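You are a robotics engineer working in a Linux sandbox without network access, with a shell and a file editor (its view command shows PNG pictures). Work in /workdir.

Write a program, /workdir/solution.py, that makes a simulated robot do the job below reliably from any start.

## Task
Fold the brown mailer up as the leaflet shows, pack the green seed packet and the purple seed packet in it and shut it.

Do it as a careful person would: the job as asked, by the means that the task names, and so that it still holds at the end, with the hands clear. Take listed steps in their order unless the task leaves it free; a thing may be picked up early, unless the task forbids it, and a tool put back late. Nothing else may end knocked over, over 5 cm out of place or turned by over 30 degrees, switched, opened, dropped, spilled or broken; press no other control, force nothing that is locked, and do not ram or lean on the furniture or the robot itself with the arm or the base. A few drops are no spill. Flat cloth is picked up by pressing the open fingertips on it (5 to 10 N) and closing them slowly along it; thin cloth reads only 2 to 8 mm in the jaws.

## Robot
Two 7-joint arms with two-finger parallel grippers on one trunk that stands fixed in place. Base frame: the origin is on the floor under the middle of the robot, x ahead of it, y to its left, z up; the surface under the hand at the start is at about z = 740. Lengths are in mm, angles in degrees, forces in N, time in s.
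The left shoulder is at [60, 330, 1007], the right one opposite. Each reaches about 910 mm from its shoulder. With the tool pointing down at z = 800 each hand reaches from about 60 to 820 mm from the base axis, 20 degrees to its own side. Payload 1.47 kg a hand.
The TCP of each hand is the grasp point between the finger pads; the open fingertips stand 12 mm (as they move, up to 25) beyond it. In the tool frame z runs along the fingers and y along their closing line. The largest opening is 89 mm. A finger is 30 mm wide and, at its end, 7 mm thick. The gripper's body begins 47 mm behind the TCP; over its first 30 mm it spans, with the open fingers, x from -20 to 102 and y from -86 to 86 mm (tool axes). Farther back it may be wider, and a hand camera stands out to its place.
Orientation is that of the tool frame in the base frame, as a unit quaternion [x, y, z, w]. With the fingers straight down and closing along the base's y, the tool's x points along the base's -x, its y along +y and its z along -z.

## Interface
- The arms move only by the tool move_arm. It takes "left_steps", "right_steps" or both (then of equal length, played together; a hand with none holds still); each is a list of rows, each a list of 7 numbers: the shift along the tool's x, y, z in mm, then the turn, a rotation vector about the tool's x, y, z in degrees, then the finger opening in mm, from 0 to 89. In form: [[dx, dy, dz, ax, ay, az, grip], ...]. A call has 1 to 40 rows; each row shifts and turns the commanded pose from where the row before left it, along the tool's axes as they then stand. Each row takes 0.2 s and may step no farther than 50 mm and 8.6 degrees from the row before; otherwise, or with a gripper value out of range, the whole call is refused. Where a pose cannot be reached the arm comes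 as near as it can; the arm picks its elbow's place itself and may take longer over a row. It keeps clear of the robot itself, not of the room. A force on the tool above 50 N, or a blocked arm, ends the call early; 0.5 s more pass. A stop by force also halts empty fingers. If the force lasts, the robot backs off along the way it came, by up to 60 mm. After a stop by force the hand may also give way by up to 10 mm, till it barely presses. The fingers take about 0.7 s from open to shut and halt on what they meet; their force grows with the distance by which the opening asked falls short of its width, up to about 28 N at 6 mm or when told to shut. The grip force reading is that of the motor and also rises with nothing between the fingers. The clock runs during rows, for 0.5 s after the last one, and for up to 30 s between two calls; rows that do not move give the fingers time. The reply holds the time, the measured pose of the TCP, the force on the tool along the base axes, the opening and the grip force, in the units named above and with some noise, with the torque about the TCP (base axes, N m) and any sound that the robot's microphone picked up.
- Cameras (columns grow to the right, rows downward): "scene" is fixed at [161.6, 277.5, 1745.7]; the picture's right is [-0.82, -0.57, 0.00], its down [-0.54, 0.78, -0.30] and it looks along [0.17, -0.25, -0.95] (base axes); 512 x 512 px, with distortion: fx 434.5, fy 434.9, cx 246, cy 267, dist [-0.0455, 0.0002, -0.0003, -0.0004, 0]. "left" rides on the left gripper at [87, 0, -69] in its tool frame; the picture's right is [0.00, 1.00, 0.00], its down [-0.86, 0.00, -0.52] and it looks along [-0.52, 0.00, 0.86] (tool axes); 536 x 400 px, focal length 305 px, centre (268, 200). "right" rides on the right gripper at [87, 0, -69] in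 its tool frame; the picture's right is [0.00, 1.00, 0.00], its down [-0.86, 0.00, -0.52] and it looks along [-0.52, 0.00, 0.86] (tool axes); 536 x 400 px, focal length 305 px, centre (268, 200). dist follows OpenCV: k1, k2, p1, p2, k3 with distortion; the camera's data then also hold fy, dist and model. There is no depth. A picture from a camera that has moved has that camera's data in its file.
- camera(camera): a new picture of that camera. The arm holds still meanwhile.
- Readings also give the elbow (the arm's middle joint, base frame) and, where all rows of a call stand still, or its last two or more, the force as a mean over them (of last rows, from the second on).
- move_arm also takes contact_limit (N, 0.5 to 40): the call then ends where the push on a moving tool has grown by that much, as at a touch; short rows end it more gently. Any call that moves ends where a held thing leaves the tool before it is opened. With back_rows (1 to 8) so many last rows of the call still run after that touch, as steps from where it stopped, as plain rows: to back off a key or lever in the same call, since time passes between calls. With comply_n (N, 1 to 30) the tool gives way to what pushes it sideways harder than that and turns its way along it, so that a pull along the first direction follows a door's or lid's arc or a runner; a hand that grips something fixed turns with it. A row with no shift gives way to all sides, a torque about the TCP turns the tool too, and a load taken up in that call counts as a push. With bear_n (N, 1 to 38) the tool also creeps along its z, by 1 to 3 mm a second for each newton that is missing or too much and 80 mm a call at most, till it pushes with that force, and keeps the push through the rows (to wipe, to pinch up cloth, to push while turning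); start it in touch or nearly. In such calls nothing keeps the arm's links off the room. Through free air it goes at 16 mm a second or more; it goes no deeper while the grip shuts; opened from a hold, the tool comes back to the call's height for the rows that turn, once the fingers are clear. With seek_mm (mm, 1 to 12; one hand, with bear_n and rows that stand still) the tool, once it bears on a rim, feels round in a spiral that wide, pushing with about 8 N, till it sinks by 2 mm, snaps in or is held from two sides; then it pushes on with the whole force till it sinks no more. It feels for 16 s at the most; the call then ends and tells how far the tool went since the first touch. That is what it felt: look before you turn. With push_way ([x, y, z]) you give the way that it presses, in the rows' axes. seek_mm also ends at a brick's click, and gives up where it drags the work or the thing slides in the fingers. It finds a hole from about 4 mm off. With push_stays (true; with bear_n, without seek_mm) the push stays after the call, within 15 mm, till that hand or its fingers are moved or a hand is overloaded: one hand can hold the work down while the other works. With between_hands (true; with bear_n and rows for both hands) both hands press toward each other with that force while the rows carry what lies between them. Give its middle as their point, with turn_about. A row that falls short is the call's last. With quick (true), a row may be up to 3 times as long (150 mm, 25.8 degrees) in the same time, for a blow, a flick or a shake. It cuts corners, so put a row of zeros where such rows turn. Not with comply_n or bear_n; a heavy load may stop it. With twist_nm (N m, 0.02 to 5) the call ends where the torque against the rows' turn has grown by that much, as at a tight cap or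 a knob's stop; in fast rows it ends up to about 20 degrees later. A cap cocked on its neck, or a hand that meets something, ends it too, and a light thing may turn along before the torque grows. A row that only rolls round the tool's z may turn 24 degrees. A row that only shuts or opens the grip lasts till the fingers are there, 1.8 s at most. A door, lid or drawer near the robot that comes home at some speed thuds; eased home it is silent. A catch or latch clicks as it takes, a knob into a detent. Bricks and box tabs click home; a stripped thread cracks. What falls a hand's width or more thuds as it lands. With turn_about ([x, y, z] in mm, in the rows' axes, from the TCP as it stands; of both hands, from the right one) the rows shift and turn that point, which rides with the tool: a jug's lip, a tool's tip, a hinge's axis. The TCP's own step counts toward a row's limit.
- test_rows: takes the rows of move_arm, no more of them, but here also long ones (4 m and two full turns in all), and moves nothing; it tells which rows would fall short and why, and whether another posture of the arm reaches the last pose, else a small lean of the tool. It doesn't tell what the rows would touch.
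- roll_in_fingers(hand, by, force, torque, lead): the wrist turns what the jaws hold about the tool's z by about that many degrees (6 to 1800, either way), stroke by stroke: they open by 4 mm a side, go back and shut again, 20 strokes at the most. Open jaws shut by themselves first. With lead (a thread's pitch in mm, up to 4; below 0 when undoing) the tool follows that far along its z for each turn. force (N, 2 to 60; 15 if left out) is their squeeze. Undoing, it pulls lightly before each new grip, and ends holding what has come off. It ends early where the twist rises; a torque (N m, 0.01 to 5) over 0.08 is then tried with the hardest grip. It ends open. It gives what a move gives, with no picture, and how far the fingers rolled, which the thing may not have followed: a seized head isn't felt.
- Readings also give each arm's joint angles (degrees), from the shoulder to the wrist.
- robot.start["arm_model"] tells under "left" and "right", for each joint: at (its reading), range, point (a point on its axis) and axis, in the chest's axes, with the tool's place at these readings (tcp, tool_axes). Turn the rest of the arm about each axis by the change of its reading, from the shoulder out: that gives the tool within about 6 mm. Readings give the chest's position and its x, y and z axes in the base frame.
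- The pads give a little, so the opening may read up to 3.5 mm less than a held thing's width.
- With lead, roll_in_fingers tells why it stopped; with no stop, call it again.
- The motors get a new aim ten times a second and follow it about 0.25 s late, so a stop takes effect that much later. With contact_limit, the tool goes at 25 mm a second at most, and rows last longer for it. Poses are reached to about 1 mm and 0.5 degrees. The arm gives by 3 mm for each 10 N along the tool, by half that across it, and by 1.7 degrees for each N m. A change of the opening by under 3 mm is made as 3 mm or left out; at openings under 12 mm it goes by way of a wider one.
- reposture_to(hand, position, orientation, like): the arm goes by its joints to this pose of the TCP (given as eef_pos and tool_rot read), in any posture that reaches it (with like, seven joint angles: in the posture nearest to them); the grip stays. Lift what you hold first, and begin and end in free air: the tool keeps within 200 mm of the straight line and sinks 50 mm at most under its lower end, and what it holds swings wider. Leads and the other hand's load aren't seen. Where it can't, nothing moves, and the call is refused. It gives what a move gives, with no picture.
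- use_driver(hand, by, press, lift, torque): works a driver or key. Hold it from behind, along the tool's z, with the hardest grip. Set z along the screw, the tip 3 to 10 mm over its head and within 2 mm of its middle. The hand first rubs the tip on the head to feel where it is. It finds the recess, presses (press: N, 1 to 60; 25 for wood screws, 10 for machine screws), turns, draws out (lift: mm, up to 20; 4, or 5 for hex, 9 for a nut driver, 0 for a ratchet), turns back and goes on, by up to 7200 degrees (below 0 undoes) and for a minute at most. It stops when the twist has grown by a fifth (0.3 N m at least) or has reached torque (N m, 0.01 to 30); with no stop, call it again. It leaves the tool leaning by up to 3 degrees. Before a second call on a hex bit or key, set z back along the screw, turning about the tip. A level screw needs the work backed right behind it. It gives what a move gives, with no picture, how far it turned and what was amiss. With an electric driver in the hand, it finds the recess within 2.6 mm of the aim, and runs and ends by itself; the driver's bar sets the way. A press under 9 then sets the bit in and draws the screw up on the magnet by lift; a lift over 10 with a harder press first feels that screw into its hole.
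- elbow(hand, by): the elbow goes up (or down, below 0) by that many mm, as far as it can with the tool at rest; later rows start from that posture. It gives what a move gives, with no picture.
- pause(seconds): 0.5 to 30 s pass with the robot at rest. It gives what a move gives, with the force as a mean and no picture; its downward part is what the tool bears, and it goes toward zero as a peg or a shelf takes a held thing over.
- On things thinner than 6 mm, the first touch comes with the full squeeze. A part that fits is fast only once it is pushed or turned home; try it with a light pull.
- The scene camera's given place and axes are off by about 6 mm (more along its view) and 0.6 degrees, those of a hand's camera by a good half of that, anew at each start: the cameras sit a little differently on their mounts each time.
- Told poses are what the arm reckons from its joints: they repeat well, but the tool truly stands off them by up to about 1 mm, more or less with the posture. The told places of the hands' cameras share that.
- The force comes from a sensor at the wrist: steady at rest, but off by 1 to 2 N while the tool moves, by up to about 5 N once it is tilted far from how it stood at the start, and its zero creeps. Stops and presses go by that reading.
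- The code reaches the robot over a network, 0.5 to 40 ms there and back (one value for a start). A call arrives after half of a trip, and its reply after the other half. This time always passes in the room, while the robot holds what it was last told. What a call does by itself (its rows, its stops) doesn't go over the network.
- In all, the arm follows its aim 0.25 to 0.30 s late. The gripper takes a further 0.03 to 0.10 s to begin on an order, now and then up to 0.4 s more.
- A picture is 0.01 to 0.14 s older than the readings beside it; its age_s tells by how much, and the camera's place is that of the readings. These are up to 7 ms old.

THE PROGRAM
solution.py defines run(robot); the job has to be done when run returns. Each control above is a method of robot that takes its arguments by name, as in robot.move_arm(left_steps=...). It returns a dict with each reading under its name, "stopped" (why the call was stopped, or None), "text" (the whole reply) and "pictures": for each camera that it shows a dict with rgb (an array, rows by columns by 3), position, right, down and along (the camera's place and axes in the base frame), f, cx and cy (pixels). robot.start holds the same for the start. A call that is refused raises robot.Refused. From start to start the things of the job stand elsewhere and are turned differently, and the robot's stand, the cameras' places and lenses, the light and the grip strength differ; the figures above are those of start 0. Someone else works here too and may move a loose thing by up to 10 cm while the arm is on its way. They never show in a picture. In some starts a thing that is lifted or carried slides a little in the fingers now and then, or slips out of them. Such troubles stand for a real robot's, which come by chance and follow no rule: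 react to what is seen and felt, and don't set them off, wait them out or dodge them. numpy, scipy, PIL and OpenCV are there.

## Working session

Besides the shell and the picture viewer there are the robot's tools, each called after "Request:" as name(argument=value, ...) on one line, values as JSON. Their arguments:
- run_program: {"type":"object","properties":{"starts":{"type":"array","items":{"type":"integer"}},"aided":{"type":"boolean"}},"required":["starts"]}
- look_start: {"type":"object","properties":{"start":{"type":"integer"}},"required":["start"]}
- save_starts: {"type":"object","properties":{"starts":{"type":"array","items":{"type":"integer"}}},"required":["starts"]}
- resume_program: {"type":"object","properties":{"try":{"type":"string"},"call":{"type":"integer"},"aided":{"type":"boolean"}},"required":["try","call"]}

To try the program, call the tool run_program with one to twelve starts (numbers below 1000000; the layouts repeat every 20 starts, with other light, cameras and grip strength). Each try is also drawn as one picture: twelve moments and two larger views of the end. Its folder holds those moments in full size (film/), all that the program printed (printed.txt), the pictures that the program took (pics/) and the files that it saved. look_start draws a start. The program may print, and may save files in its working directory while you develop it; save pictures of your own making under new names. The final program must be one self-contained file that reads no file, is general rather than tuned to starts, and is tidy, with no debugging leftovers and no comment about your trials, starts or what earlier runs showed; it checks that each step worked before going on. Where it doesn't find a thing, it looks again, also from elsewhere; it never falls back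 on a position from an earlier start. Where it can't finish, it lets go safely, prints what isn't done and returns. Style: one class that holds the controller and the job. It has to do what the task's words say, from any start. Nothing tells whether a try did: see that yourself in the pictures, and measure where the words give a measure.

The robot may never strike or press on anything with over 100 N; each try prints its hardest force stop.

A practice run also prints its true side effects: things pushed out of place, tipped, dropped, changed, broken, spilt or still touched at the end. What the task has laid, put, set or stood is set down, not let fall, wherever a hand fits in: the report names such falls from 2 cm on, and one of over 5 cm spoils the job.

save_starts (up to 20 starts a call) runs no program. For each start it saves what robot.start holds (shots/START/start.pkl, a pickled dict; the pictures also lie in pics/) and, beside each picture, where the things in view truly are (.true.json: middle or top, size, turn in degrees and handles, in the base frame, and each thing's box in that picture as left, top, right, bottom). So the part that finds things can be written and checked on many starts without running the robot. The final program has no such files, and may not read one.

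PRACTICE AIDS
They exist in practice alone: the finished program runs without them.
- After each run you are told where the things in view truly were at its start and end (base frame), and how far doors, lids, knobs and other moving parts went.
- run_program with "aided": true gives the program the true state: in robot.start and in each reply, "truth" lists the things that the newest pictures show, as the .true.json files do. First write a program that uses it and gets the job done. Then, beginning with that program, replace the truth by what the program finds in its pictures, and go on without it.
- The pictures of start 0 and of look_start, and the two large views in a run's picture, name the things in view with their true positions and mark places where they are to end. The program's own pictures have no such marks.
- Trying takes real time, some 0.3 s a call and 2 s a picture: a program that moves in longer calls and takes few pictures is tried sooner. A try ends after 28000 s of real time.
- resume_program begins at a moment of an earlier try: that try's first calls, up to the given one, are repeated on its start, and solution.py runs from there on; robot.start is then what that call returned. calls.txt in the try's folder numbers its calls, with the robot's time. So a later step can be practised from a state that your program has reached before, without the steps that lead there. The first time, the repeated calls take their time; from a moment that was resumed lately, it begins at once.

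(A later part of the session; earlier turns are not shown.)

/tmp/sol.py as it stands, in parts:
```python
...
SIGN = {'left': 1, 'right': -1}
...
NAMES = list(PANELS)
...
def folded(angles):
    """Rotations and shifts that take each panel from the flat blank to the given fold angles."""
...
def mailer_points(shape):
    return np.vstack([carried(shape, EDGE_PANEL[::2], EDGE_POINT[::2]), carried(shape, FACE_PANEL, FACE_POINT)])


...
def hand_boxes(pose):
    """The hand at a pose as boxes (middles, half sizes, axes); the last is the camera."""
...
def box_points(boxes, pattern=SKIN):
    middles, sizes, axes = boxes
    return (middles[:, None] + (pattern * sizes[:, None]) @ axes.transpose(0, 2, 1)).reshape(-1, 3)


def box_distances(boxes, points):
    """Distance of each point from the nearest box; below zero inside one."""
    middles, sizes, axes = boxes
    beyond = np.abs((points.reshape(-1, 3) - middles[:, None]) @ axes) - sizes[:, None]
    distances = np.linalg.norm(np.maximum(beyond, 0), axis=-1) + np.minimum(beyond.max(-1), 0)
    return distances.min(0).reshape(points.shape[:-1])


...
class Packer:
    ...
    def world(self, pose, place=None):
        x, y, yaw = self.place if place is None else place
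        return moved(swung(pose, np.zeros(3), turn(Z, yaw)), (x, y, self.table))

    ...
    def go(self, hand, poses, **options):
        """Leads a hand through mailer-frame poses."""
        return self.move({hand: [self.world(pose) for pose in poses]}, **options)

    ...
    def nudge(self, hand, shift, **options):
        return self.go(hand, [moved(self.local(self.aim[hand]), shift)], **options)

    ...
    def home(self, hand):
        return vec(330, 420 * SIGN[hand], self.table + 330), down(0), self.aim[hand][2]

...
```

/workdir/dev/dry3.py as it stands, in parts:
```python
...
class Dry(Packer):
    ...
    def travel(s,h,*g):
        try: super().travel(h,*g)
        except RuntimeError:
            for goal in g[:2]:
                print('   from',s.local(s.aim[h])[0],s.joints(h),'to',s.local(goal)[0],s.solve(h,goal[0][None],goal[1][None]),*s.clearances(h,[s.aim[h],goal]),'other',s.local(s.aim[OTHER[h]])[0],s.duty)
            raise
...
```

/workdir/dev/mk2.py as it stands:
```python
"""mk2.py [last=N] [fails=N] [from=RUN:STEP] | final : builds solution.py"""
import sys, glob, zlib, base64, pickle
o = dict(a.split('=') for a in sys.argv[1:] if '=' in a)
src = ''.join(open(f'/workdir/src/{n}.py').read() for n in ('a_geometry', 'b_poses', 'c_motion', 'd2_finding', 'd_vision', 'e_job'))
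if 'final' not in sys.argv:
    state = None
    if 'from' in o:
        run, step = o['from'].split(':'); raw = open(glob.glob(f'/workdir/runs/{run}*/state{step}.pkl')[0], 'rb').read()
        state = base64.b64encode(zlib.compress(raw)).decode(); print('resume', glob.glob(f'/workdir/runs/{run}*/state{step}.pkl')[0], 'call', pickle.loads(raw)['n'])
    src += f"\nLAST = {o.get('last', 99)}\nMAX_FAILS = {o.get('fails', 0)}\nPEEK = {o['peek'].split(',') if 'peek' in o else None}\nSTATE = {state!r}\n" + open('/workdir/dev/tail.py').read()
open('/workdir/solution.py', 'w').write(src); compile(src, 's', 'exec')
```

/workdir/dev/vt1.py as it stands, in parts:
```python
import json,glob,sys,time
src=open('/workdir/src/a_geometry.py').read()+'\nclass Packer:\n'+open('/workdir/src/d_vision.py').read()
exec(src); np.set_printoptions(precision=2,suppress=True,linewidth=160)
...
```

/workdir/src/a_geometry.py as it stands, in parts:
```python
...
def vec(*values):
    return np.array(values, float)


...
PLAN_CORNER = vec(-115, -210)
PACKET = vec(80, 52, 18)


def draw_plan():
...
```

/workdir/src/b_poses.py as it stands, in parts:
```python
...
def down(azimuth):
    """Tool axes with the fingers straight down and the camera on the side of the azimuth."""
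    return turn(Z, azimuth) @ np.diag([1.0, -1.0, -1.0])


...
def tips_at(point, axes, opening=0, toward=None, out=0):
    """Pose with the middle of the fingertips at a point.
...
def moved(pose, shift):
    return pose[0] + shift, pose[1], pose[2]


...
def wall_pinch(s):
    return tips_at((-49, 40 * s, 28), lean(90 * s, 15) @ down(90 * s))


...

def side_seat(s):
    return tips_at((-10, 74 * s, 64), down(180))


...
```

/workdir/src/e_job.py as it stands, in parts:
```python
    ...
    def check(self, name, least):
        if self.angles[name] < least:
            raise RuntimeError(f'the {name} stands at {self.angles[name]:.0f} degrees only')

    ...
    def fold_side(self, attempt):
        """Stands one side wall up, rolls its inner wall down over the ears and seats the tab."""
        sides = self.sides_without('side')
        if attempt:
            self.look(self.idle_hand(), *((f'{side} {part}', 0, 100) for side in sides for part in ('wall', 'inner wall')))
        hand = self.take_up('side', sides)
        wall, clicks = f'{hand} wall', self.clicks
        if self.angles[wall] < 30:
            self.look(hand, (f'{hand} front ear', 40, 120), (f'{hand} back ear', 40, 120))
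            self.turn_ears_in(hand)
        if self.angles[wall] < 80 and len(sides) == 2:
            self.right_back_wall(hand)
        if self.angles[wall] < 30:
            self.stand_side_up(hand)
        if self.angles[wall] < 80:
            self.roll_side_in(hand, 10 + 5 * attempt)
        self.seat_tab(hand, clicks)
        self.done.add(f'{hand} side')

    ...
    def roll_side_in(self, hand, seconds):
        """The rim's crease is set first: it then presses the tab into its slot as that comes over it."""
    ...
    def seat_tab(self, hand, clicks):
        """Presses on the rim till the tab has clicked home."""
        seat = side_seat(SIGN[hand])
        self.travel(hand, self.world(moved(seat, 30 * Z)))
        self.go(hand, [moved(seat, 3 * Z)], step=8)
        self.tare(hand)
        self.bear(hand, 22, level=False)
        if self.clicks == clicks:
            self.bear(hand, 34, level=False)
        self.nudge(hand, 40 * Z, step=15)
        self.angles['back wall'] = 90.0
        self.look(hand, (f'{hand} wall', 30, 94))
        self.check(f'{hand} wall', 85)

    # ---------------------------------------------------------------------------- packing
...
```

Request:
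resume_program(try="045_start3", call=283, aided=true)

```text
start 3: the program ran to its end; ended at 673 s after 89 calls; force stops 0; side effects: seed box front is still touched; picture: runs/050_start3/film.png
truly, at the start (base frame, mm): brown mailer middle [352.0, 25.0, 741.0], turned -54.0 degrees; seed packet middle [311.0, -291.0, 749.0], turned 109.0 degrees; brown mailer inside top [355.0, 28.0, 743.0], turned -54.0 degrees; seed packet middle [497.0, -255.0, 749.0], turned 69.0 degrees; drive brush middle [436.0, -373.0, 769.0], turned -90.0 degrees; short brush middle [420.0, -441.0, 769.0], turned -90.0 degrees; roller rest middle [420.0, -406.0, 747.0], turned -90.0 degrees; brusher frame middle [457.0, -593.0, 791.0], turned -90.0 degrees; brusher leaflet middle [694.0, -593.0, 873.0], turned -90.0 degrees; brown mailer back wall middle [417.0, 72.0, 741.0], turned to -0.0 degrees (shut 90.0, open 0.0); brown mailer right back ear middle [472.0, -7.0, 741.0], turned to 0.0 degrees (shut 90.0, open 0.0); brown mailer right outer wall middle [416.0, -63.0, 741.0], turned to -0.0 degrees (shut 90.0, open 0.0); brown mailer left back ear middle [359.0, 149.0, 741.0], turned to 0.0 degrees (shut 90.0, open 0.0); brown mailer front wall middle [288.0, -21.0, 741.0], turned to 0.0 degrees (shut 90.0, open 0.0); brown mailer lid middle [480.0, 118.0, 741.0], turned to -0.0 degrees (shut 90.0, open 0.0); brown mailer left outer wall middle [288.0, 114.0, 741.0], turned to -0.0 degrees (shut 90.0, open 0.0)
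truly, at the end (base frame, mm): brown mailer middle [419.0, 56.0, 742.0], turned -90.0 degrees; seed packet middle [311.0, -291.0, 749.0], turned 109.0 degrees; brown mailer inside top [423.0, 56.0, 743.0], turned -90.0 degrees; seed packet middle [497.0, -255.0, 749.0], turned 69.0 degrees; brown mailer left front ear middle [391.0, 129.0, 771.0], turned to 95.7 degrees (shut 90.0, open 0.0); brown mailer front wall middle [370.0, 56.0, 772.0], turned to 89.9 degrees (shut 90.0, open 0.0); brown mailer left back ear middle [447.0, 130.0, 771.0], turned to 93.1 degrees (shut 90.0, open 0.0); brown mailer tuck flap middle [470.0, 56.0, 924.0], turned to -0.0 degrees (shut 90.0, open 0.0); brown mailer left outer wall middle [419.0, 165.0, 742.0], turned to 0.8 degrees (shut 90.0, open 0.0); brown mailer back wall middle [469.0, 56.0, 772.0], turned to 88.6 degrees (shut 90.0, open 0.0); brown mailer right front ear middle [391.0, -19.0, 771.0], turned to 89.4 degrees (shut 90.0, open 0.0); brown mailer lid middle [469.0, 56.0, 850.0], turned to 1.2 degrees (shut 90.0, open 0.0); brown mailer right inner wall middle [419.0, -16.0, 772.0], turned to 85.2 degrees (shut 90.0, open 0.0); brown mailer right wall top middle [419.0, -19.0, 802.0], turned to 94.1 degrees (shut 90.0, open 0.0); brown mailer right outer wall middle [419.0, -23.0, 772.0], turned to 89.6 degrees (shut 90.0, open 0.0); brown mailer right lid wing middle [469.0, -33.0, 850.0], turned to 1.3 degrees (shut 90.0, open 0.0)
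truly, parts that move: brown mailer back wall turns from 90 (shut) to 0 (open) degrees: -0 at the start, -0 to 93.1 on the way, 88.6 at the end; brown mailer right back ear turns from 90 (shut) to 0 (open) degrees: 0 at the start, 0 to 93.2 on the way, 90 at the end; brown mailer right outer wall turns from 90 (shut) to 0 (open) degrees: -0 at the start, -0 to 90.6 on the way, 89.6 at the end; brown mailer left back ear turns from 90 (shut) to 0 (open) degrees: 0 at the start, 0 to 93.3 on the way, 93.1 at the end; brown mailer front wall turns from 90 (shut) to 0 (open) degrees: 0 at the start, 0 to 92.9 on the way, 89.9 at the end; brown mailer lid turns from 90 (shut) to 0 (open) degrees: -0 at the start, -0 to 10.7 on the way, 1.2 at the end; brown mailer left outer wall turns from 90 (shut) to 0 (open) degrees: -0 at the start, -0 to 10.2 on the way, 0.8 at the end; brown mailer right front ear turns from 90 (shut) to 0 (open) degrees: 93.3 at the start, 89.4 to 94.9 on the way, 89.4 at the end
== 5 fold the first side call 283 t=0 cpu=0
  [296] r sees q=0.90 at [419.6  55.3  -0.1] err [ 1.6  0.3 -0.1] 
  [298] r sees q=0.91 at [419.8  55.5  -0.1] err [ 1.8  0.5 -0.1] RFE=94/93 RBE=94/93
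  [311] r sees q=0.84 at [419.8  56.4  -0.3] err [ 1.8  0.4 -0.3] 
    314 r tip[ -17.  -178.2   64.6] w80.0 F[ 0.5 -0.4 -0.2] BW=85 FW=89 LBE=93 LFE=96 LR=0 LW=1 RBE=93 RFE=93 RIW=3 RR=42 RW=44 RWi=1 at=(419, 56, 0, 0)
    316 r tip[-16.1 -59.   61.8] w46.4 F[-0.2 -0.7  1.4] L=1 RIW=8 RR=76 RW=90
    318 r tip[-16.1 -62.4  62.9] w37.6 F[-0.7 -0.6  1.3] RFE=95 RIW=9 RR=78 RW=91
    320 r tip[-16.1 -66.5  62.5] w27.6 F[-0.5  1.2  1.4] RFE=94 RIW=8 RR=81 RW=90
    322 r tip[-16.3 -66.4  58.2] w27.2 F[-0.9  0.8  2.1] RFE=93 RR=90
    324 r tip[-16.1 -67.1  55.2] w30.4 F[-0.2 -0.3  2.3] RIW=9 RR=94
    326 r tip[-16.  -66.   52.7] w30.4 F[-0.7  0.3  2.8] RIW=13 RR=95
    328 r tip[-15.8 -65.7  50. ] w30.4 F[-0.1  0.2  3.7] RBE=92 RIW=18 RR=96
    331 r tip[-16.5 -63.7  49. ] w34.8 F[-1.1  0.7  1.3] BW=86 RBE=90 RIW=14 RR=99
    333 r tip[-16.3 -61.1  47.2] w40.0 F[-0.1  0.6  0.8]
    335 r tip[-16.  -60.1  43. ] w40.0 F[-0.3  0.6  2.9] RIW=21
    337 r tip[-16.2 -61.   35.4] w40.0 F[-0.6  1.1  1.5] RFE=92 RIW=32
    339 r tip[-15.9 -64.5  27.7] w37.2 F[-0.3  1.1  2. ] RIW=45 at=(418, 56, 0, 0)
    342 l tip[-50.7  37.5  27. ] w3.2 F[-0.   1.2  8.8] FW=90 LIW=0 RIW=58
    344 r tip[-16.2 -69.1  22.2] w30.0 F[-1.2  1.8  0.2]
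    345 r tip[-16.2 -69.1  22.2] w30.0 F[-1.2  1.8  0.2] RIW=59
    347 r tip[-15.5 -71.3  22. ] w26.0 F[-0.9  3.3  1.2] RFE=90 RIW=69 RR=94 RW=89 at=(419, 56, 0, 0)
    349 r tip[-15.  -73.3  22.3] w19.2 F[-2.9  1.6  5.8] RFE=92 RIW=94 RR=76 RW=90
    351 r tip[-14.3 -75.9  22.1] w10.8 F[-2.4 -3.6  6.1] RFE=90 RIW=111 RR=69
    353 r tip[-14.4 -75.4  22.2] w9.6 F[-1.  -1.2  7.7]
    355 r tip[-14.5 -75.4  22.2] w25.2 F[-0.6  0.1 -0.3] RFE=89 RIW=101 RR=78
    357 r tip[-15.2 -75.4  84.2] w25.2 F[-0.2  0.3 -0.1] RIW=100 RR=79
  [360] r sees q=0.86 at [420.3  56.1  -0.4] err [ 1.3  0.1 -0.4] RIW=90/99 RR=90/80
  [364] bear: stopped=None heard: click 
  [372] r sees q=0.69 at [419.7  55.6   0. ] err [ 0.7 -0.4  0. ] RIW=90/85 RR=90/94 RW=84/90
fold the first side: the right wall stands at 84 degrees only
     check:1383 < seat_tab:1584 < fold_side:1523 [372]
too many failures
```

```bash
cd /workdir; sed -n 1,60p dev/vis.py; python dev/vis.py 050_start3 360 372 k=2
```

```text
"""vis.py RUN N [N...] [crop=..]: overlays (green truth, red state before) on saved pictures"""
exec(open('/workdir/dev/dry2.py').read())
def records(run):
    d=glob.glob(f'/workdir/runs/{run}*')[0]; R=pickle.load(open(d+'/seen.pkl','rb'))
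    files=sorted(f for f in glob.glob(d+'/pics/*.png') if '/000_' not in f); byn={int(f.split('/')[-1].split('_')[0]):f for f in files}
    files=[byn[k] for k in sorted(byn)]
    for r,f in zip(R,files[-len(R):]): r['file']=f
    return {r['n']:r for r in R}
C=starter(0)
def load(r):
    for k in ('place','angles','mount','white','table','packets','packed','load'): setattr(C,k,pickle.loads(pickle.dumps(r[k])))
    d=json.load(open(r['file'][:-4]+'.json'))
    return C.develop(dict(d,rgb=cv2.imread(r['file'])[...,::-1],hand=r['hand'],hands=r['hands'],axes=np.array([d['right'],d['down'],d['along']])))
def true_state(r):
    t=r['truth']; return (t['place'] if t['place'] is not None else r['place']), {**r['angles'],**t['angles']}
def draw(v,states,k=3,crop=None):
    im=cv2.resize(np.ascontiguousarray(v['rgb'][...,::-1]),None,fx=k,fy=k,interpolation=cv2.INTER_CUBIC)
    for (place,angles),col in states:
        _,_,px,n,free=C.edges(v,C.shape(place,angles))
        for p,f in zip(px,free): cv2.circle(im,tuple(np.int32((p+.5)*k)),2,col if f else tuple(255 if i==0 else c for i,c in enumerate(col)),-1)
    if crop is not None:
        p=C.project(v,C.world((vec(*crop[:3]),np.eye(3),0),states[0][0][0])[0])*k; h=int(crop[3]*k)
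        im=cv2.getRectSubPix(im,(2*h,2*h),tuple(map(float,p)))
    return im
if __name__=='__main__':
    o=dict(a.split('=') for a in sys.argv[2:] if '=' in a); R=records(sys.argv[1]); ims=[]
    for n in [int(a) for a in sys.argv[2:] if '=' not in a]:
        v=load(R[n]); crop=eval(o['crop']) if 'crop' in o else None; k=float(o.get('k',3 if crop else 1.4))
        ims.append(draw(v,[(true_state(R[n]),(0,255,0))],k,crop))
        if 'raw' in o: ims.append(draw(v,[(true_state(R[n]),(0,255,0))][:1] and [((true_state(R[n])[0],true_state(R[n])[1]),(0,255,0))],k,crop) if 0 else cv2.getRectSubPix(cv2.resize(np.ascontiguousarray(v['rgb'][...,::-1]),None,fx=k,fy=k,interpolation=cv2.INTER_CUBIC),ims[-1].shape[1::-1],tuple(map(float,C.project(v,C.world((vec(*crop[:3]),np.eye(3),0),true_state(R[n])[0])[0])*k))))
    cols=int(o.get('cols',2)); ims+= [ims[0]*0]*(-len(ims)%cols)
    cv2.imwrite('/tmp/m.png',np.vstack([np.hstack(ims[i:i+cols]) for i in range(0,len(ims),cols)]))
```

View /tmp/m.png

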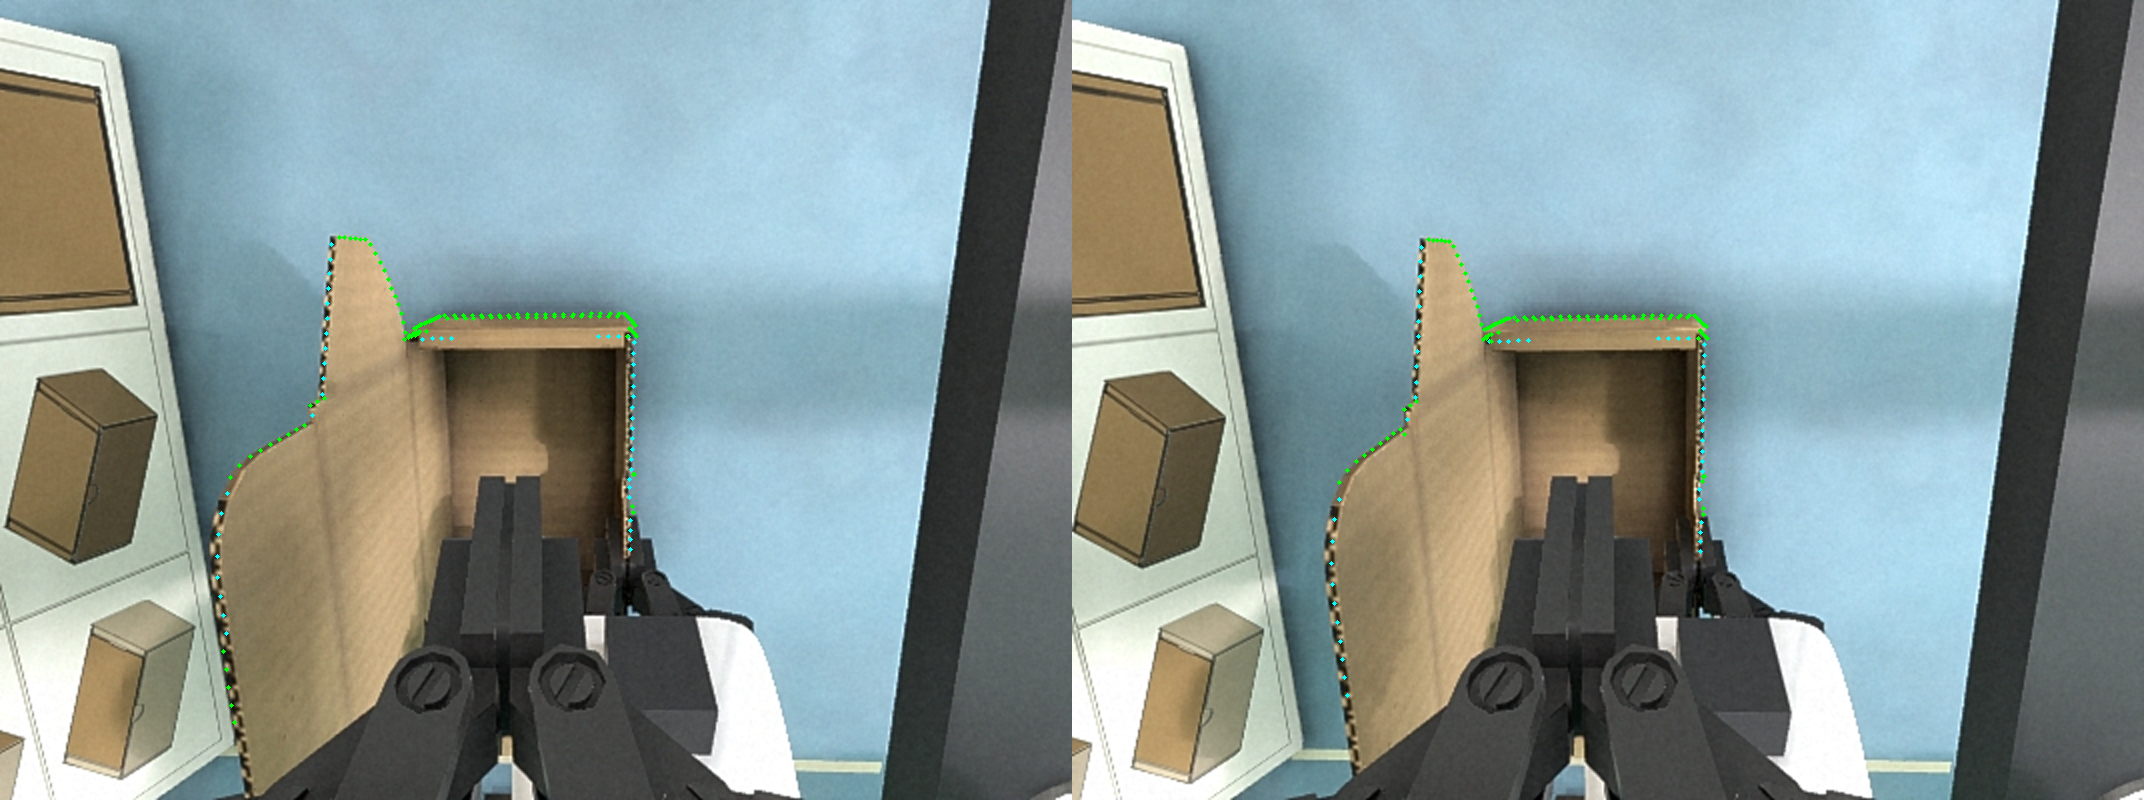

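```bash
cd /workdir; python - <<'E'
p='src/e_job.py'; s=open(p).read()
s=s.replace("""        wall, clicks = f'{hand} wall', self.clicks
""","""        wall = f'{hand} wall'
""")
s=s.replace("if self.angles[wall] < 80 and len(sides) == 2:","if self.angles[wall] < LATCHED and len(sides) == 2:")
s=s.replace("""        if self.angles[wall] < 80:
            self.roll_side_in(hand, 10 + 5 * attempt)
        self.seat_tab(hand, clicks)""","""        if self.angles[wall] < LATCHED:
            self.roll_side_in(hand, 10 + 5 * attempt)
        self.seat_tab(hand, 3 - len(sides))""")
s=s.replace("""        if self.angles[wall] < 80:
            self.angles.update({f'{hand} rim': 55.0, f'{hand} inner wall': 60.0})
            raise RuntimeError(f'the {hand} side springs open again')
""","""        if self.angles[wall] < LATCHED:
            self.angles.update({f'{hand} rim': 55.0, f'{hand} inner wall': 60.0})
            raise RuntimeError(f'the {hand} side springs open again')
        self.angles[wall] = 90.0
""")
s=s.replace('''"""Presses on the rim till the tab has clicked home."""''','''"""Presses on the rim till the tab is home, which makes it so many clicks in all."""''')
s=s.replace("if self.clicks == clicks:","if self.clicks < clicks:")
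s=s.replace("""        self.check(f'{hand} wall', 85)
""","""        self.check(f'{hand} wall', LATCHED)
        self.angles[f'{hand} wall'] = 90.0
""")
open(p,'w').write(s)
p='src/a_geometry.py'; s=open(p).read()
s=s.replace("PACKET = vec(80, 52, 18)\n","PACKET = vec(80, 52, 18)\nLATCHED = 74  # a side whose tab is not in its slot springs back far below this angle\n")
open(p,'w').write(s)
E
python dev/mk2.py fails=2 from=045_start3:5
```

```text
resume /workdir/runs/045_start3/state5.pkl call 283
```

Request:
resume_program(try="045_start3", call=283, aided=true)

```text
start 3: the program ran to its end; ended at 875 s after 173 calls; force stops 0; side effects: seed box front is still touched; picture: runs/051_start3/film.png
truly, at the start (base frame, mm): brown mailer middle [352.0, 25.0, 741.0], turned -54.0 degrees; seed packet middle [311.0, -291.0, 749.0], turned 109.0 degrees; brown mailer inside top [355.0, 28.0, 743.0], turned -54.0 degrees; seed packet middle [497.0, -255.0, 749.0], turned 69.0 degrees; drive brush middle [436.0, -373.0, 769.0], turned -90.0 degrees; short brush middle [420.0, -441.0, 769.0], turned -90.0 degrees; roller rest middle [420.0, -406.0, 747.0], turned -90.0 degrees; brusher frame middle [457.0, -593.0, 791.0], turned -90.0 degrees; brusher leaflet middle [694.0, -593.0, 873.0], turned -90.0 degrees; brown mailer back wall middle [417.0, 72.0, 741.0], turned to -0.0 degrees (shut 90.0, open 0.0); brown mailer right back ear middle [472.0, -7.0, 741.0], turned to 0.0 degrees (shut 90.0, open 0.0); brown mailer right outer wall middle [416.0, -63.0, 741.0], turned to -0.0 degrees (shut 90.0, open 0.0); brown mailer left back ear middle [359.0, 149.0, 741.0], turned to 0.0 degrees (shut 90.0, open 0.0); brown mailer front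 wall middle [288.0, -21.0, 741.0], turned to 0.0 degrees (shut 90.0, open 0.0); brown mailer lid middle [480.0, 118.0, 741.0], turned to -0.0 degrees (shut 90.0, open 0.0); brown mailer left outer wall middle [288.0, 114.0, 741.0], turned to -0.0 degrees (shut 90.0, open 0.0)
truly, at the end (base frame, mm): brown mailer middle [477.0, -110.0, 742.0], turned -80.0 degrees; seed packet middle [311.0, -291.0, 749.0], turned 109.0 degrees; brown mailer inside top [481.0, -109.0, 743.0], turned -80.0 degrees; seed packet middle [497.0, -255.0, 749.0], turned 69.0 degrees; brown mailer front wall middle [428.0, -118.0, 772.0], turned to 90.2 degrees (shut 90.0, open 0.0); brown mailer right inner wall middle [489.0, -180.0, 773.0], turned to 85.5 degrees (shut 90.0, open 0.0); brown mailer right wall top middle [489.0, -184.0, 802.0], turned to 93.8 degrees (shut 90.0, open 0.0); brown mailer right outer wall middle [490.0, -187.0, 772.0], turned to 89.6 degrees (shut 90.0, open 0.0); brown mailer right back ear middle [517.0, -179.0, 771.0], turned to 89.4 degrees (shut 90.0, open 0.0); brown mailer tuck flap middle [524.0, -102.0, 924.0], turned to -0.0 degrees (shut 90.0, open 0.0); brown mailer back wall middle [525.0, -101.0, 773.0], turned to 89.5 degrees (shut 90.0, open 0.0); brown mailer right lid wing middle [539.0, -189.0, 850.0], turned to 1.1 degrees (shut 90.0, open 0.0); brown mailer lid middle [525.0, -101.0, 850.0], turned to 0.8 degrees (shut 90.0, open 0.0); brown mailer left inner wall middle [464.0, -39.0, 774.0], turned to 99.6 degrees (shut 90.0, open 0.0); brown mailer left wall top middle [464.0, -36.0, 803.0], turned to 79.6 degrees (shut 90.0, open 0.0); brown mailer left outer wall middle [463.0, -32.0, 772.0], turned to 89.6 degrees (shut 90.0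, open 0.0)
truly, parts that move: brown mailer back wall turns from 90 (shut) to 0 (open) degrees: -0 at the start, -0 to 93.1 on the way, 89.5 at the end; brown mailer right back ear turns from 90 (shut) to 0 (open) degrees: 0 at the start, 0 to 93.3 on the way, 89.4 at the end; brown mailer right outer wall turns from 90 (shut) to 0 (open) degrees: -0 at the start, -0 to 90.5 on the way, 89.6 at the end; brown mailer left back ear turns from 90 (shut) to 0 (open) degrees: 0 at the start, 0 to 95.4 on the way, 89.4 at the end; brown mailer front wall turns from 90 (shut) to 0 (open) degrees: 0 at the start, 0 to 92.9 on the way, 90.2 at the end; brown mailer lid turns from 90 (shut) to 0 (open) degrees: -0 at the start, -0 to 10.7 on the way, 0.8 at the end; brown mailer left outer wall turns from 90 (shut) to 0 (open) degrees: -0 at the start, -0 to 90.5 on the way, 89.6 at the end; brown mailer right front ear turns from 90 (shut) to 0 (open) degrees: 93.3 at the start, 89.4 to 94.8 on the way, 89.4 at the end
 at [420.3  56.8  -0.1] err [ 1.3 -0.2 -0.1] 
  [335] r sees q=0.87 at [419.4  56.9  -0.1] err [ 1.4  0.9 -0.1] RIW=90/99 RR=90/80 RW=90/90
  [336] travel<seat_tab<fold_side: stopped=None heard: click 
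  [347] r sees q=0.69 at [419.1  56.2  -0. ] err [ 1.1  0.2 -0. ] RIW=90/85 RR=90/94 RW=84/90
== 6 fold the second side call 348 t=672 cpu=4
  [348] bring [419.1  56.2  -0. ] -> [415. -50.  10.] by ['left']
  [357] r sees q=0.86 at [414.5 -50.7   9.9] err [ 1.5  0.3 -0.1] RIW=90/85 RR=90/94
  [368] l sees q=0.95 at [414.8 -50.8   9.9] err [-0.2  0.2 -0.1] RR=90/94 RIW=90/85
  [370] l sees q=0.94 at [414.9 -50.7   9.9] err [-0.1  0.3 -0.1] RR=90/94 RIW=90/85 LFE=96/96 LBE=93/93
  [381] l sees q=0.83 at [415.7 -52.    9.9] err [-0.3 -0.  -0.1] RR=90/94 RIW=90/85
  [387] drive_home<roll_side_in: stopped=stopped in row 1 (left hand): the held thing left the tool; the commanded pose is now the measured one  
  [404] ease<roll_side_in: stopped=stopped in row 1 (left hand): the held thing left the tool; the commanded pose is now the measured one heard: click 
  [413] l sees q=0.69 at [417.8 -51.4  10. ] err [ 0.8 -0.4 -0. ] RR=90/94 RIW=90/85 LIW=90/100 LR=90/80
fold the second side: the left hand finds no free way
     travel:831 < seat_tab:1577 < fold_side:1524 [413]
  [418] r sees q=0.85 at [418.5 -51.5   9.6] err [ 1.5 -0.5 -0.4] RR=90/94 RIW=90/85 LR=90/80 LIW=90/100
  [418] bring [418.5 -51.5   9.6] -> [430. -95.  10.] by ['right']
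  [420] r sees q=0.89 at [416.8 -50.5   9.4] err [-0.2  0.5 -0.6] RR=90/94 RIW=90/85 LR=90/80 LIW=90/100
  [433] l sees q=0.88 at [430.1 -95.7   9.9] err [-0.9  0.3 -0.1] RIW=90/85 RR=90/94 LIW=90/100 LR=90/80
  [435] l sees q=0.90 at [430.9 -95.6   9.9] err [-0.1  0.4 -0.1] RIW=90/86 RR=90/94 LIW=90/100 LR=90/80
fold the second side: the left hand finds no free way
     travel:831 < seat_tab:1577 < fold_side:1524 [435]
  [440] r sees q=0.84 at [431.6 -96.3   9.7] err [ 1.6 -0.3 -0.3] RR=90/94 RIW=90/86 LR=90/80 LIW=90/100
  [440] bring [431.6 -96.3   9.7] -> [ 475. -110.   10.] by ['right']
  [442] r sees q=0.89 at [430.2 -95.6   9.6] err [ 0.2  0.4 -0.4] RR=90/94 RIW=90/86 LR=90/80 LIW=90/100
  [454] l sees q=0.91 at [ 476.2 -109.7    9.7] err [ 0.2  0.3 -0.3] RIW=90/86 RR=90/94 LIW=90/100 LR=90/80
  [456] l sees q=0.90 at [ 476.8 -109.9   10. ] err [-0.2  0.1 -0. ] RIW=90/86 RR=90/94 LIW=90/100 LR=90/80
fold the second side: the left hand finds no free way
     travel:831 < seat_tab:1577 < fold_side:1524 [456]
too many failures
```

```bash
cd /workdir; awk '$1>=326 && $1<=347 || $1>=385 && $1<=412' runs/051_start3/log.txt | cut -c1-230; head -30 runs/051_start3/printed.txt | cut -c1-200
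```

```text
326 625s ease<roll_side_in l [369. 101. 790.] w2.8 F[0.5 0.4 6.2] | r [404.7  -8.7 787.3] w30.0 F[0.3 0.2 2.7]  
327 627s ease<roll_side_in l [368.9 101.  789.8] w2.8 F[0.6 0.8 6. ] | r [404.3 -11.8 786.8] w24.8 F[-0.6  1.2  4.4]  
328 628s ease<roll_side_in l [368.8 101.  789.7] w3.2 F[0.8 0.6 5.7] | r [404.1 -13.4 787. ] w19.2 F[-1.5  1.6  8.1]  
329 630s set_grip<roll_side_in<fold_side l [368.9 101.3 789.8] w2.8 F[1.2 1.2 5.5] | r [404.7 -17.3 787.1] w10.8 F[-2.  -5.3  8.2]  
330 631s roll_side_in<fold_side l [369.  101.5 789.8] w2.8 F[1.3 1.3 5.2] | r [404.8 -18.1 786.6] w9.6 F[-3.3 -2.9 13.5]  
331 633s set_grip<roll_side_in<fold_side l [368.8 101.2 789.8] w2.8 F[0.4 1.  6. ] | r [404.6 -18.2 786.7] w25.2 F[-0.2  0.3  0.3]  
332 635s roll_side_in l [368.7 101.1 789.8] w2.8 F[0.7 0.5 5.8] | r [403.4 -17.8 848.7] w25.2 F[-0.5  0.3  0.4]  
333 643s travel<look<roll_side_in l [368.7 100.7 789.8] w2.8 F[-0.6  1.2  7.6] | r [408.9   8.6 975.1] w0.0 F[-0.2  0.3 -0.3]  
334 644s travel<look<roll_side_in l [368.6 100.7 789.8] w2.8 F[-0.5  1.1  7.5] | r [408.9  10.  978.6] w0.0 F[-0.2  0.8  0.2]  
336 653s travel<seat_tab<fold_side l [368.6 100.6 789.8] w2.8 F[-0.6 -0.2  7. ] | r [409.1 -17.4 919.6] w0.0 F[-0.6  0.5  0.4]  CLICK
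337 654s travel<seat_tab<fold_side l [368.7 100.5 789.8] w2.8 F[ 0.  -1.3  5.4] | r [409.2 -17.  858. ] w0.0 F[-0.3  0.1  0.4]  
338 656s seat_tab<fold_side l [368.7 100.5 789.8] w2.8 F[-0.4 -0.3  6.6] | r [409.1 -16.7 831.3] w0.0 F[0.1 0.5 0.2]  
339 656s bear l [368.7 100.5 789.8] w2.8 F[ 0.2 -0.9  5.9] | r [409.2 -16.1 829.2] w0.0 F[-1.3 -0.2  4.4]  
340 657s bear l [368.7 100.5 789.7] w2.8 F[ 0.6 -1.   5.6] | r [409.1 -15.3 828.3] w0.0 F[-3.  -0.6 10.4]  
341 658s bear l [368.7 100.5 789.7] w2.8 F[ 0.9 -0.9  4.8] | r [409.1 -15.  827.5] w0.0 F[-5.5 -2.5 17.2]  
342 659s bear l [368.7 100.6 789.6] w2.8 F[ 1.1 -0.8  4.7] | r [409.2 -14.9 827.5] w0.0 F[-5.8 -3.5 18.3]  
343 660s bear l [368.7 100.6 789.6] w2.8 F[ 1.  -1.1  4.7] | r [409.3 -14.9 827.5] w0.0 F[-6.4 -4.  20. ]  
344 661s seat_tab l [368.7 100.6 789.6] w2.8 F[ 0.6 -0.4  6.1] | r [408.2 -16.9 856.9] w0.0 F[-0.3  0.2 -0.2]  
345 670s travel<look<seat_tab l [368.6 100.6 789.5] w2.8 F[-0.4  1.4  7.3] | r [408.6   7.9 975.1] w0.0 F[-0.8  0.6  0. ]  
346 671s travel<look<seat_tab l [368.6 100.6 789.5] w2.8 F[-0.3 -0.1  6.2] | r [409.    9.  977.9] w0.0 F[0.  0.2 0.3]  
385 753s ease<roll_side_in l [388.3   8.1 824.8] w45.2 F[-0.1  4.1  0.7] | r [ 375.6 -104.   792. ] w2.8 F[-0.6 -1.8 11.9]  
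386 754s drive_home<roll_side_in l [387.4  11.3 825.9] w35.6 F[ 0.4  2.  -0.2] | r [ 375.7 -104.2  792. ] w2.8 F[-0.2 -1.4 11.4]  
387 755s drive_home<roll_side_in l [387.2  15.1 826.8] w29.6 F[-0.5  0.6  1. ] | r [ 375.4 -104.8  792. ] w2.8 F[-0.4  0.1  2.3] stopped in row 1 (left hand): the held thing left the tool; the commanded pose is now the measured on
388 756s after_stop l [387.1  15.4 826.5] w29.6 F[ 0.4 -0.1  1.1] | r [ 375.7 -104.5  792. ] w2.8 F[-3.6 -3.8 14.9]  
389 756s  l [386.9  16.  826. ] w29.6 F[-1.2 -0.3  1.2] | r [ 375.8 -104.4  792. ] w2.8 F[-2.4 -3.1 13.6]  
390 757s drive_home<roll_side_in l [387.4  16.  822.5] w29.6 F[0.1 0.2 1.3] | r [ 375.8 -104.2  792. ] w2.8 F[-2.1 -2.4 13.7]  
391 758s drive_home<roll_side_in l [387.3  16.2 818.9] w29.6 F[0.4 0.5 1.1] | r [ 375.9 -104.2  791.9] w2.8 F[-2.3 -2.1 13.7]  
392 759s drive_home<roll_side_in l [387.5  16.  816.2] w29.6 F[0.3 0.9 2.5] | r [ 375.9 -104.1  791.9] w2.8 F[-2.1 -2.  13.6]  
393 760s drive_home<roll_side_in l [387.8  15.9 814.1] w29.6 F[-0.4  0.9  3.9] | r [ 375.9 -104.1  791.9] w2.8 F[-1.8 -2.3 12.8]  
394 770s drive_home<roll_side_in<fold_side l [388.1  15.8 813.4] w29.6 F[0.1 0.7 2.7] | r [ 376.2 -103.6  791.7] w2.8 F[-1.6 -1.3 12.2]  
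395 771s ease<roll_side_in l [387.9  12.  813.2] w34.8 F[0.2 0.3 1.5] | r [ 376.2 -103.6  791.7] w2.8 F[-1.2 -1.1 12. ]  
396 773s ease<roll_side_in l [388.8   7.6 810.7] w40.0 F[ 0.  -0.7  0.4] | r [ 376.2 -103.5  791.7] w2.8 F[-1.3 -1.3 12. ]  
397 774s ease<roll_side_in l [389.1   5.9 806.1] w40.4 F[0.1 1.3 2.4] | r [ 376.2 -103.5  791.7] w2.8 F[-1.2 -1.2 12. ]  
398 774s ease<roll_side_in l [389.3   4.9 798.9] w40.0 F[-1.2 -1.5  0.7] | r [ 376.2 -103.5  791.7] w2.8 F[-1.1 -1.3 11.2]  
399 775s ease<roll_side_in l [389.4   7.2 791.3] w37.2 F[ 0.3 -0.5  0.7] | r [ 376.2 -103.4  791.7] w2.8 F[-1.  -0.4 10.7]  
400 777s ease<roll_side_in l [387.8  11.1 785.8] w30.0 F[ 0.  -0.8 -0.3] | r [ 376.  -103.3  791.7] w2.8 F[-0.2  1.1  1.7] stopped in row 1 (left hand): the held thing left the tool; the commanded pose is now the measured one 
401 778s after_stop l [387.9  11.2 785.9] w30.0 F[-0.4 -0.6  0.1] | r [ 376.  -103.2  791.6] w2.8 F[-1.8  1.4 10.8]  
402 778s  l [388.3  11.  785.9] w30.4 F[-0.9  1.1 -0.1] | r [ 376.1 -103.3  791.6] w3.2 F[-1.6  1.3 11.1]  
403 780s ease<roll_side_in l [388.   14.7 785.4] w24.4 F[-0.1 -1.2 -0.4] | r [ 376.2 -103.5  791.5] w2.8 F[-2.1  1.4 10.4]  
404 782s ease<roll_side_in l [388.   16.7 783.7] w18.0 F[ 0.   0.4 -1. ] | r [ 376.2 -103.9  791.5] w2.8 F[-0.9  0.5  1.1] stopped in row 1 (left hand): the held thing left the tool; the commanded pose is now the measured one CLIC
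405 783s after_stop l [387.9  16.8 783.8] w18.0 F[-0.1  0.2 -0.9] | r [ 376.4 -103.8  791.5] w2.8 F[-0.5  0.1  9.1]  
406 784s  l [387.1  17.4 783.9] w18.0 F[ 0.   0.1 -0.9] | r [ 376.4 -103.8  791.5] w2.8 F[-1.3 -0.1 10.2]  
407 785s set_grip<roll_side_in<fold_side l [387.3  18.8 784.6] w10.4 F[-0.8  4.2  0.6] | r [ 376.6 -104.1  791.6] w2.8 F[-0.9 -1.1 10. ]  
408 787s roll_side_in<fold_side l [387.4  19.4 784. ] w9.6 F[-1.1  2.2  3.4] | r [ 376.8 -104.2  791.5] w2.8 F[-0.4 -1.1 10.2]  
409 788s set_grip<roll_side_in<fold_side l [387.2  19.4 782.2] w25.2 F[ 0.   0.1 -0.4] | r [ 376.8 -104.1  791.5] w2.8 F[-0.6 -1.  10.1]  
410 790s roll_side_in l [387.1  19.3 848.4] w25.2 F[-0.1  0.3 -0.8] | r [ 376.8 -104.1  791.5] w2.8 F[-0.8 -1.1 10.3]  
411 798s travel<look<roll_side_in l [396.   -5.8 975.6] w0.0 F[ 0.3  0.1 -0.6] | r [ 376.8 -103.8  791.5] w2.8 F[-0.4 -0.3 10. ]  
412 799s travel<look<roll_side_in l [396.7  -7.  978.2] w0.0 F[ 0.1  0.4 -0.7] | r [ 376.8 -103.8  791.5] w2.8 F[-0.8 -0.5  9.9]  
== 5 fold the first side call 283 t=0 cpu=0
  [295] r sees q=0.90 at [419.2  55.6  -0.1] err [ 1.2 -0.4 -0.1] 
  [297] r sees q=0.91 at [419.6  55.8  -0.2] err [ 1.6 -0.2 -0.2] RFE=94/93 RBE=94/93
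  [310] r sees q=0.80 at [420.3  56.8  -0.1] err [ 1.3 -0.2 -0.1] 
  [335] r sees q=0.87 at [419.4  56.9  -0.1] err [ 1.4  0.9 -0.1] RIW=90/99 RR=90/80 RW=90/90
  [336] travel<seat_tab<fold_side: stopped=None heard: click 
  [347] r sees q=0.69 at [419.1  56.2  -0. ] err [ 1.1  0.2 -0. ] RIW=90/85 RR=90/94 RW=84/90
== 6 fold the second side call 348 t=672 cpu=4
  [348] bring [419.1  56.2  -0. ] -> [415. -50.  10.] by ['left']
  [357] r sees q=0.86 at [414.5 -50.7   9.9] err [ 1.5  0.3 -0.1] RIW=90/85 RR=90/94
  [368] l sees q=0.95 at [414.8 -50.8   9.9] err [-0.2  0.2 -0.1] RR=90/94 RIW=90/85
  [370] l sees q=0.94 at [414.9 -50.7   9.9] err [-0.1  0.3 -0.1] RR=90/94 RIW=90/85 LFE=96/96 LBE=93/93
  [381] l sees q=0.83 at [415.7 -52.    9.9] err [-0.3 -0.  -0.1] RR=90/94 RIW=90/85
  [387] drive_home<roll_side_in: stopped=stopped in row 1 (left hand): the held thing left the tool; the commanded pose is now the measured one  
  [404] ease<roll_side_in: stopped=stopped in row 1 (left hand): the held thing left the tool; the commanded pose is now the measured one heard: click 
  [413] l sees q=0.69 at [417.8 -51.4  10. ] err [ 0.8 -0.4 -0. ] RR=90/94 RIW=90/85 LIW=90/100 LR=90/80
fold the second side: the left hand finds no free way
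     travel:831 < seat_tab:1577 < fold_side:1524 [413]
  [418] r sees q=0.85 at [418.5 -51.5   9.6] err [ 1.5 -0.5 -0.4] RR=90/94 RIW=90/85 LR=90/80 LIW=90/100
  [418] bring [418.5 -51.5   9.6] -> [430. -95.  10.] by ['right']
  [420] r sees q=0.89 at [416.8 -50.5   9.4] err [-0.2  0.5 -0.6] RR=90/94 RIW=90/85 LR=90/80 LIW=90/100
  [433] l sees q=0.88 at [430.1 -95.7   9.9] err [-0.9  0.3 -0.1] RIW=90/85 RR=90/94 LIW=90/100 LR=90/80
  [435] l sees q=0.90 at [430.9 -95.6   9.9] err [-0.1  0.4 -0.1] RIW=90/86 RR=90/94 LIW=90/100 LR=90/80
fold the second side: the left hand finds no free way
     travel:831 < seat_tab:1577 < fold_side:1524 [435]
  [440] r sees q=0.84 at [431.6 -96.3   9.7] err [ 1.6 -0.3 -0.3] RR=90/94 RIW=90/86 LR=90/80 LIW=90/100
  [440] bring [431.6 -96.3   9.7] -> [ 475. -110.   10.] by ['right']
  [442] r sees q=0.89 at [430.2 -95.6   9.6] err [ 0.2  0.4 -0.4] RR=90/94 RIW=90/86 LR=90/80 LIW=90/100
  [454] l sees q=0.91 at [ 476.2 -109.7    9.7] err [ 0.2  0.3 -0.3] RIW=90/86 RR=90/94 LIW=90/100 LR=90/80
  [456] l sees q=0.90 at [ 476.8 -109.9   10. ] err [-0.2  0.1 -0. ] RIW=90/86 RR=90/94 LIW=90/100 LR=90/80
```

```bash
cd /workdir; cat > /tmp/f5.py <<'E'
import sys; __name__='x'
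exec(open('/workdir/dev/dry3.py').read())
ang={n:90.0 for n in NAMES if n not in('base','lid','flap','left wing','right wing')}
for lid in (0,4):
  ang['lid']=lid
  pts=mailer_points(folded(ang)); s=1
  for u in (-10,-18):
    for a in (180,150,120,90):
      r=[]
      for z in (94,66):
        p=tips_at((u,74*s,z),down(a*s)); b=hand_boxes(p)
        far=pts[pts[:,2]>66]
        r.append((round(box_distances(b,far).min()),round(box_distances(b,box_points(hand_boxes(wall_pinch(-s)))).min())))
      print(lid,u,a,r)
E
python /tmp/f5.py
```

```text
0 -10 180 [(0, 37), (0, 34)]
0 -10 150 [(1, 37), (1, 34)]
0 -10 120 [(13, 45), (6, 40)]
0 -10 90 [(8, 38), (7, 31)]
0 -18 180 [(8, 34), (8, 34)]
0 -18 150 [(8, 36), (8, 31)]
0 -18 120 [(16, 45), (11, 40)]
0 -18 90 [(15, 38), (15, 31)]
4 -10 180 [(0, 37), (-5, 34)]
4 -10 150 [(-5, 37), (-7, 34)]
4 -10 120 [(5, 45), (1, 40)]
4 -10 90 [(-1, 38), (1, 31)]
4 -18 180 [(0, 34), (-1, 34)]
4 -18 150 [(-1, 36), (-1, 31)]
4 -18 120 [(13, 45), (6, 40)]
4 -18 90 [(7, 38), (9, 31)]
```

```bash
cd /workdir; python - <<'E'
p='src/b_poses.py'; s=open(p).read()
s=s.replace("""def side_seat(s):
    return tips_at((-10, 74 * s, 64), down(180))
""","""def over_rim(s):
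    return [tips_at((-18, 74 * s, 94), down(azimuth * s)) for azimuth in (110, 90, 60, 140)]
""")
open(p,'w').write(s)
p='src/e_job.py'; s=open(p).read()
s=s.replace("""        seat = side_seat(SIGN[hand])
        self.travel(hand, self.world(moved(seat, 30 * Z)))
        self.go(hand, [moved(seat, 3 * Z)], step=8)
""","""        self.travel(hand, *map(self.world, over_rim(SIGN[hand])))
        self.nudge(hand, -27 * Z, step=8)
""")
open(p,'w').write(s)
E
grep -n side_seat src/* dev/dry3.py; python dev/mk2.py fails=2 from=051_start3:6
```

```text
resume /workdir/runs/051_start3/state6.pkl call 348
```

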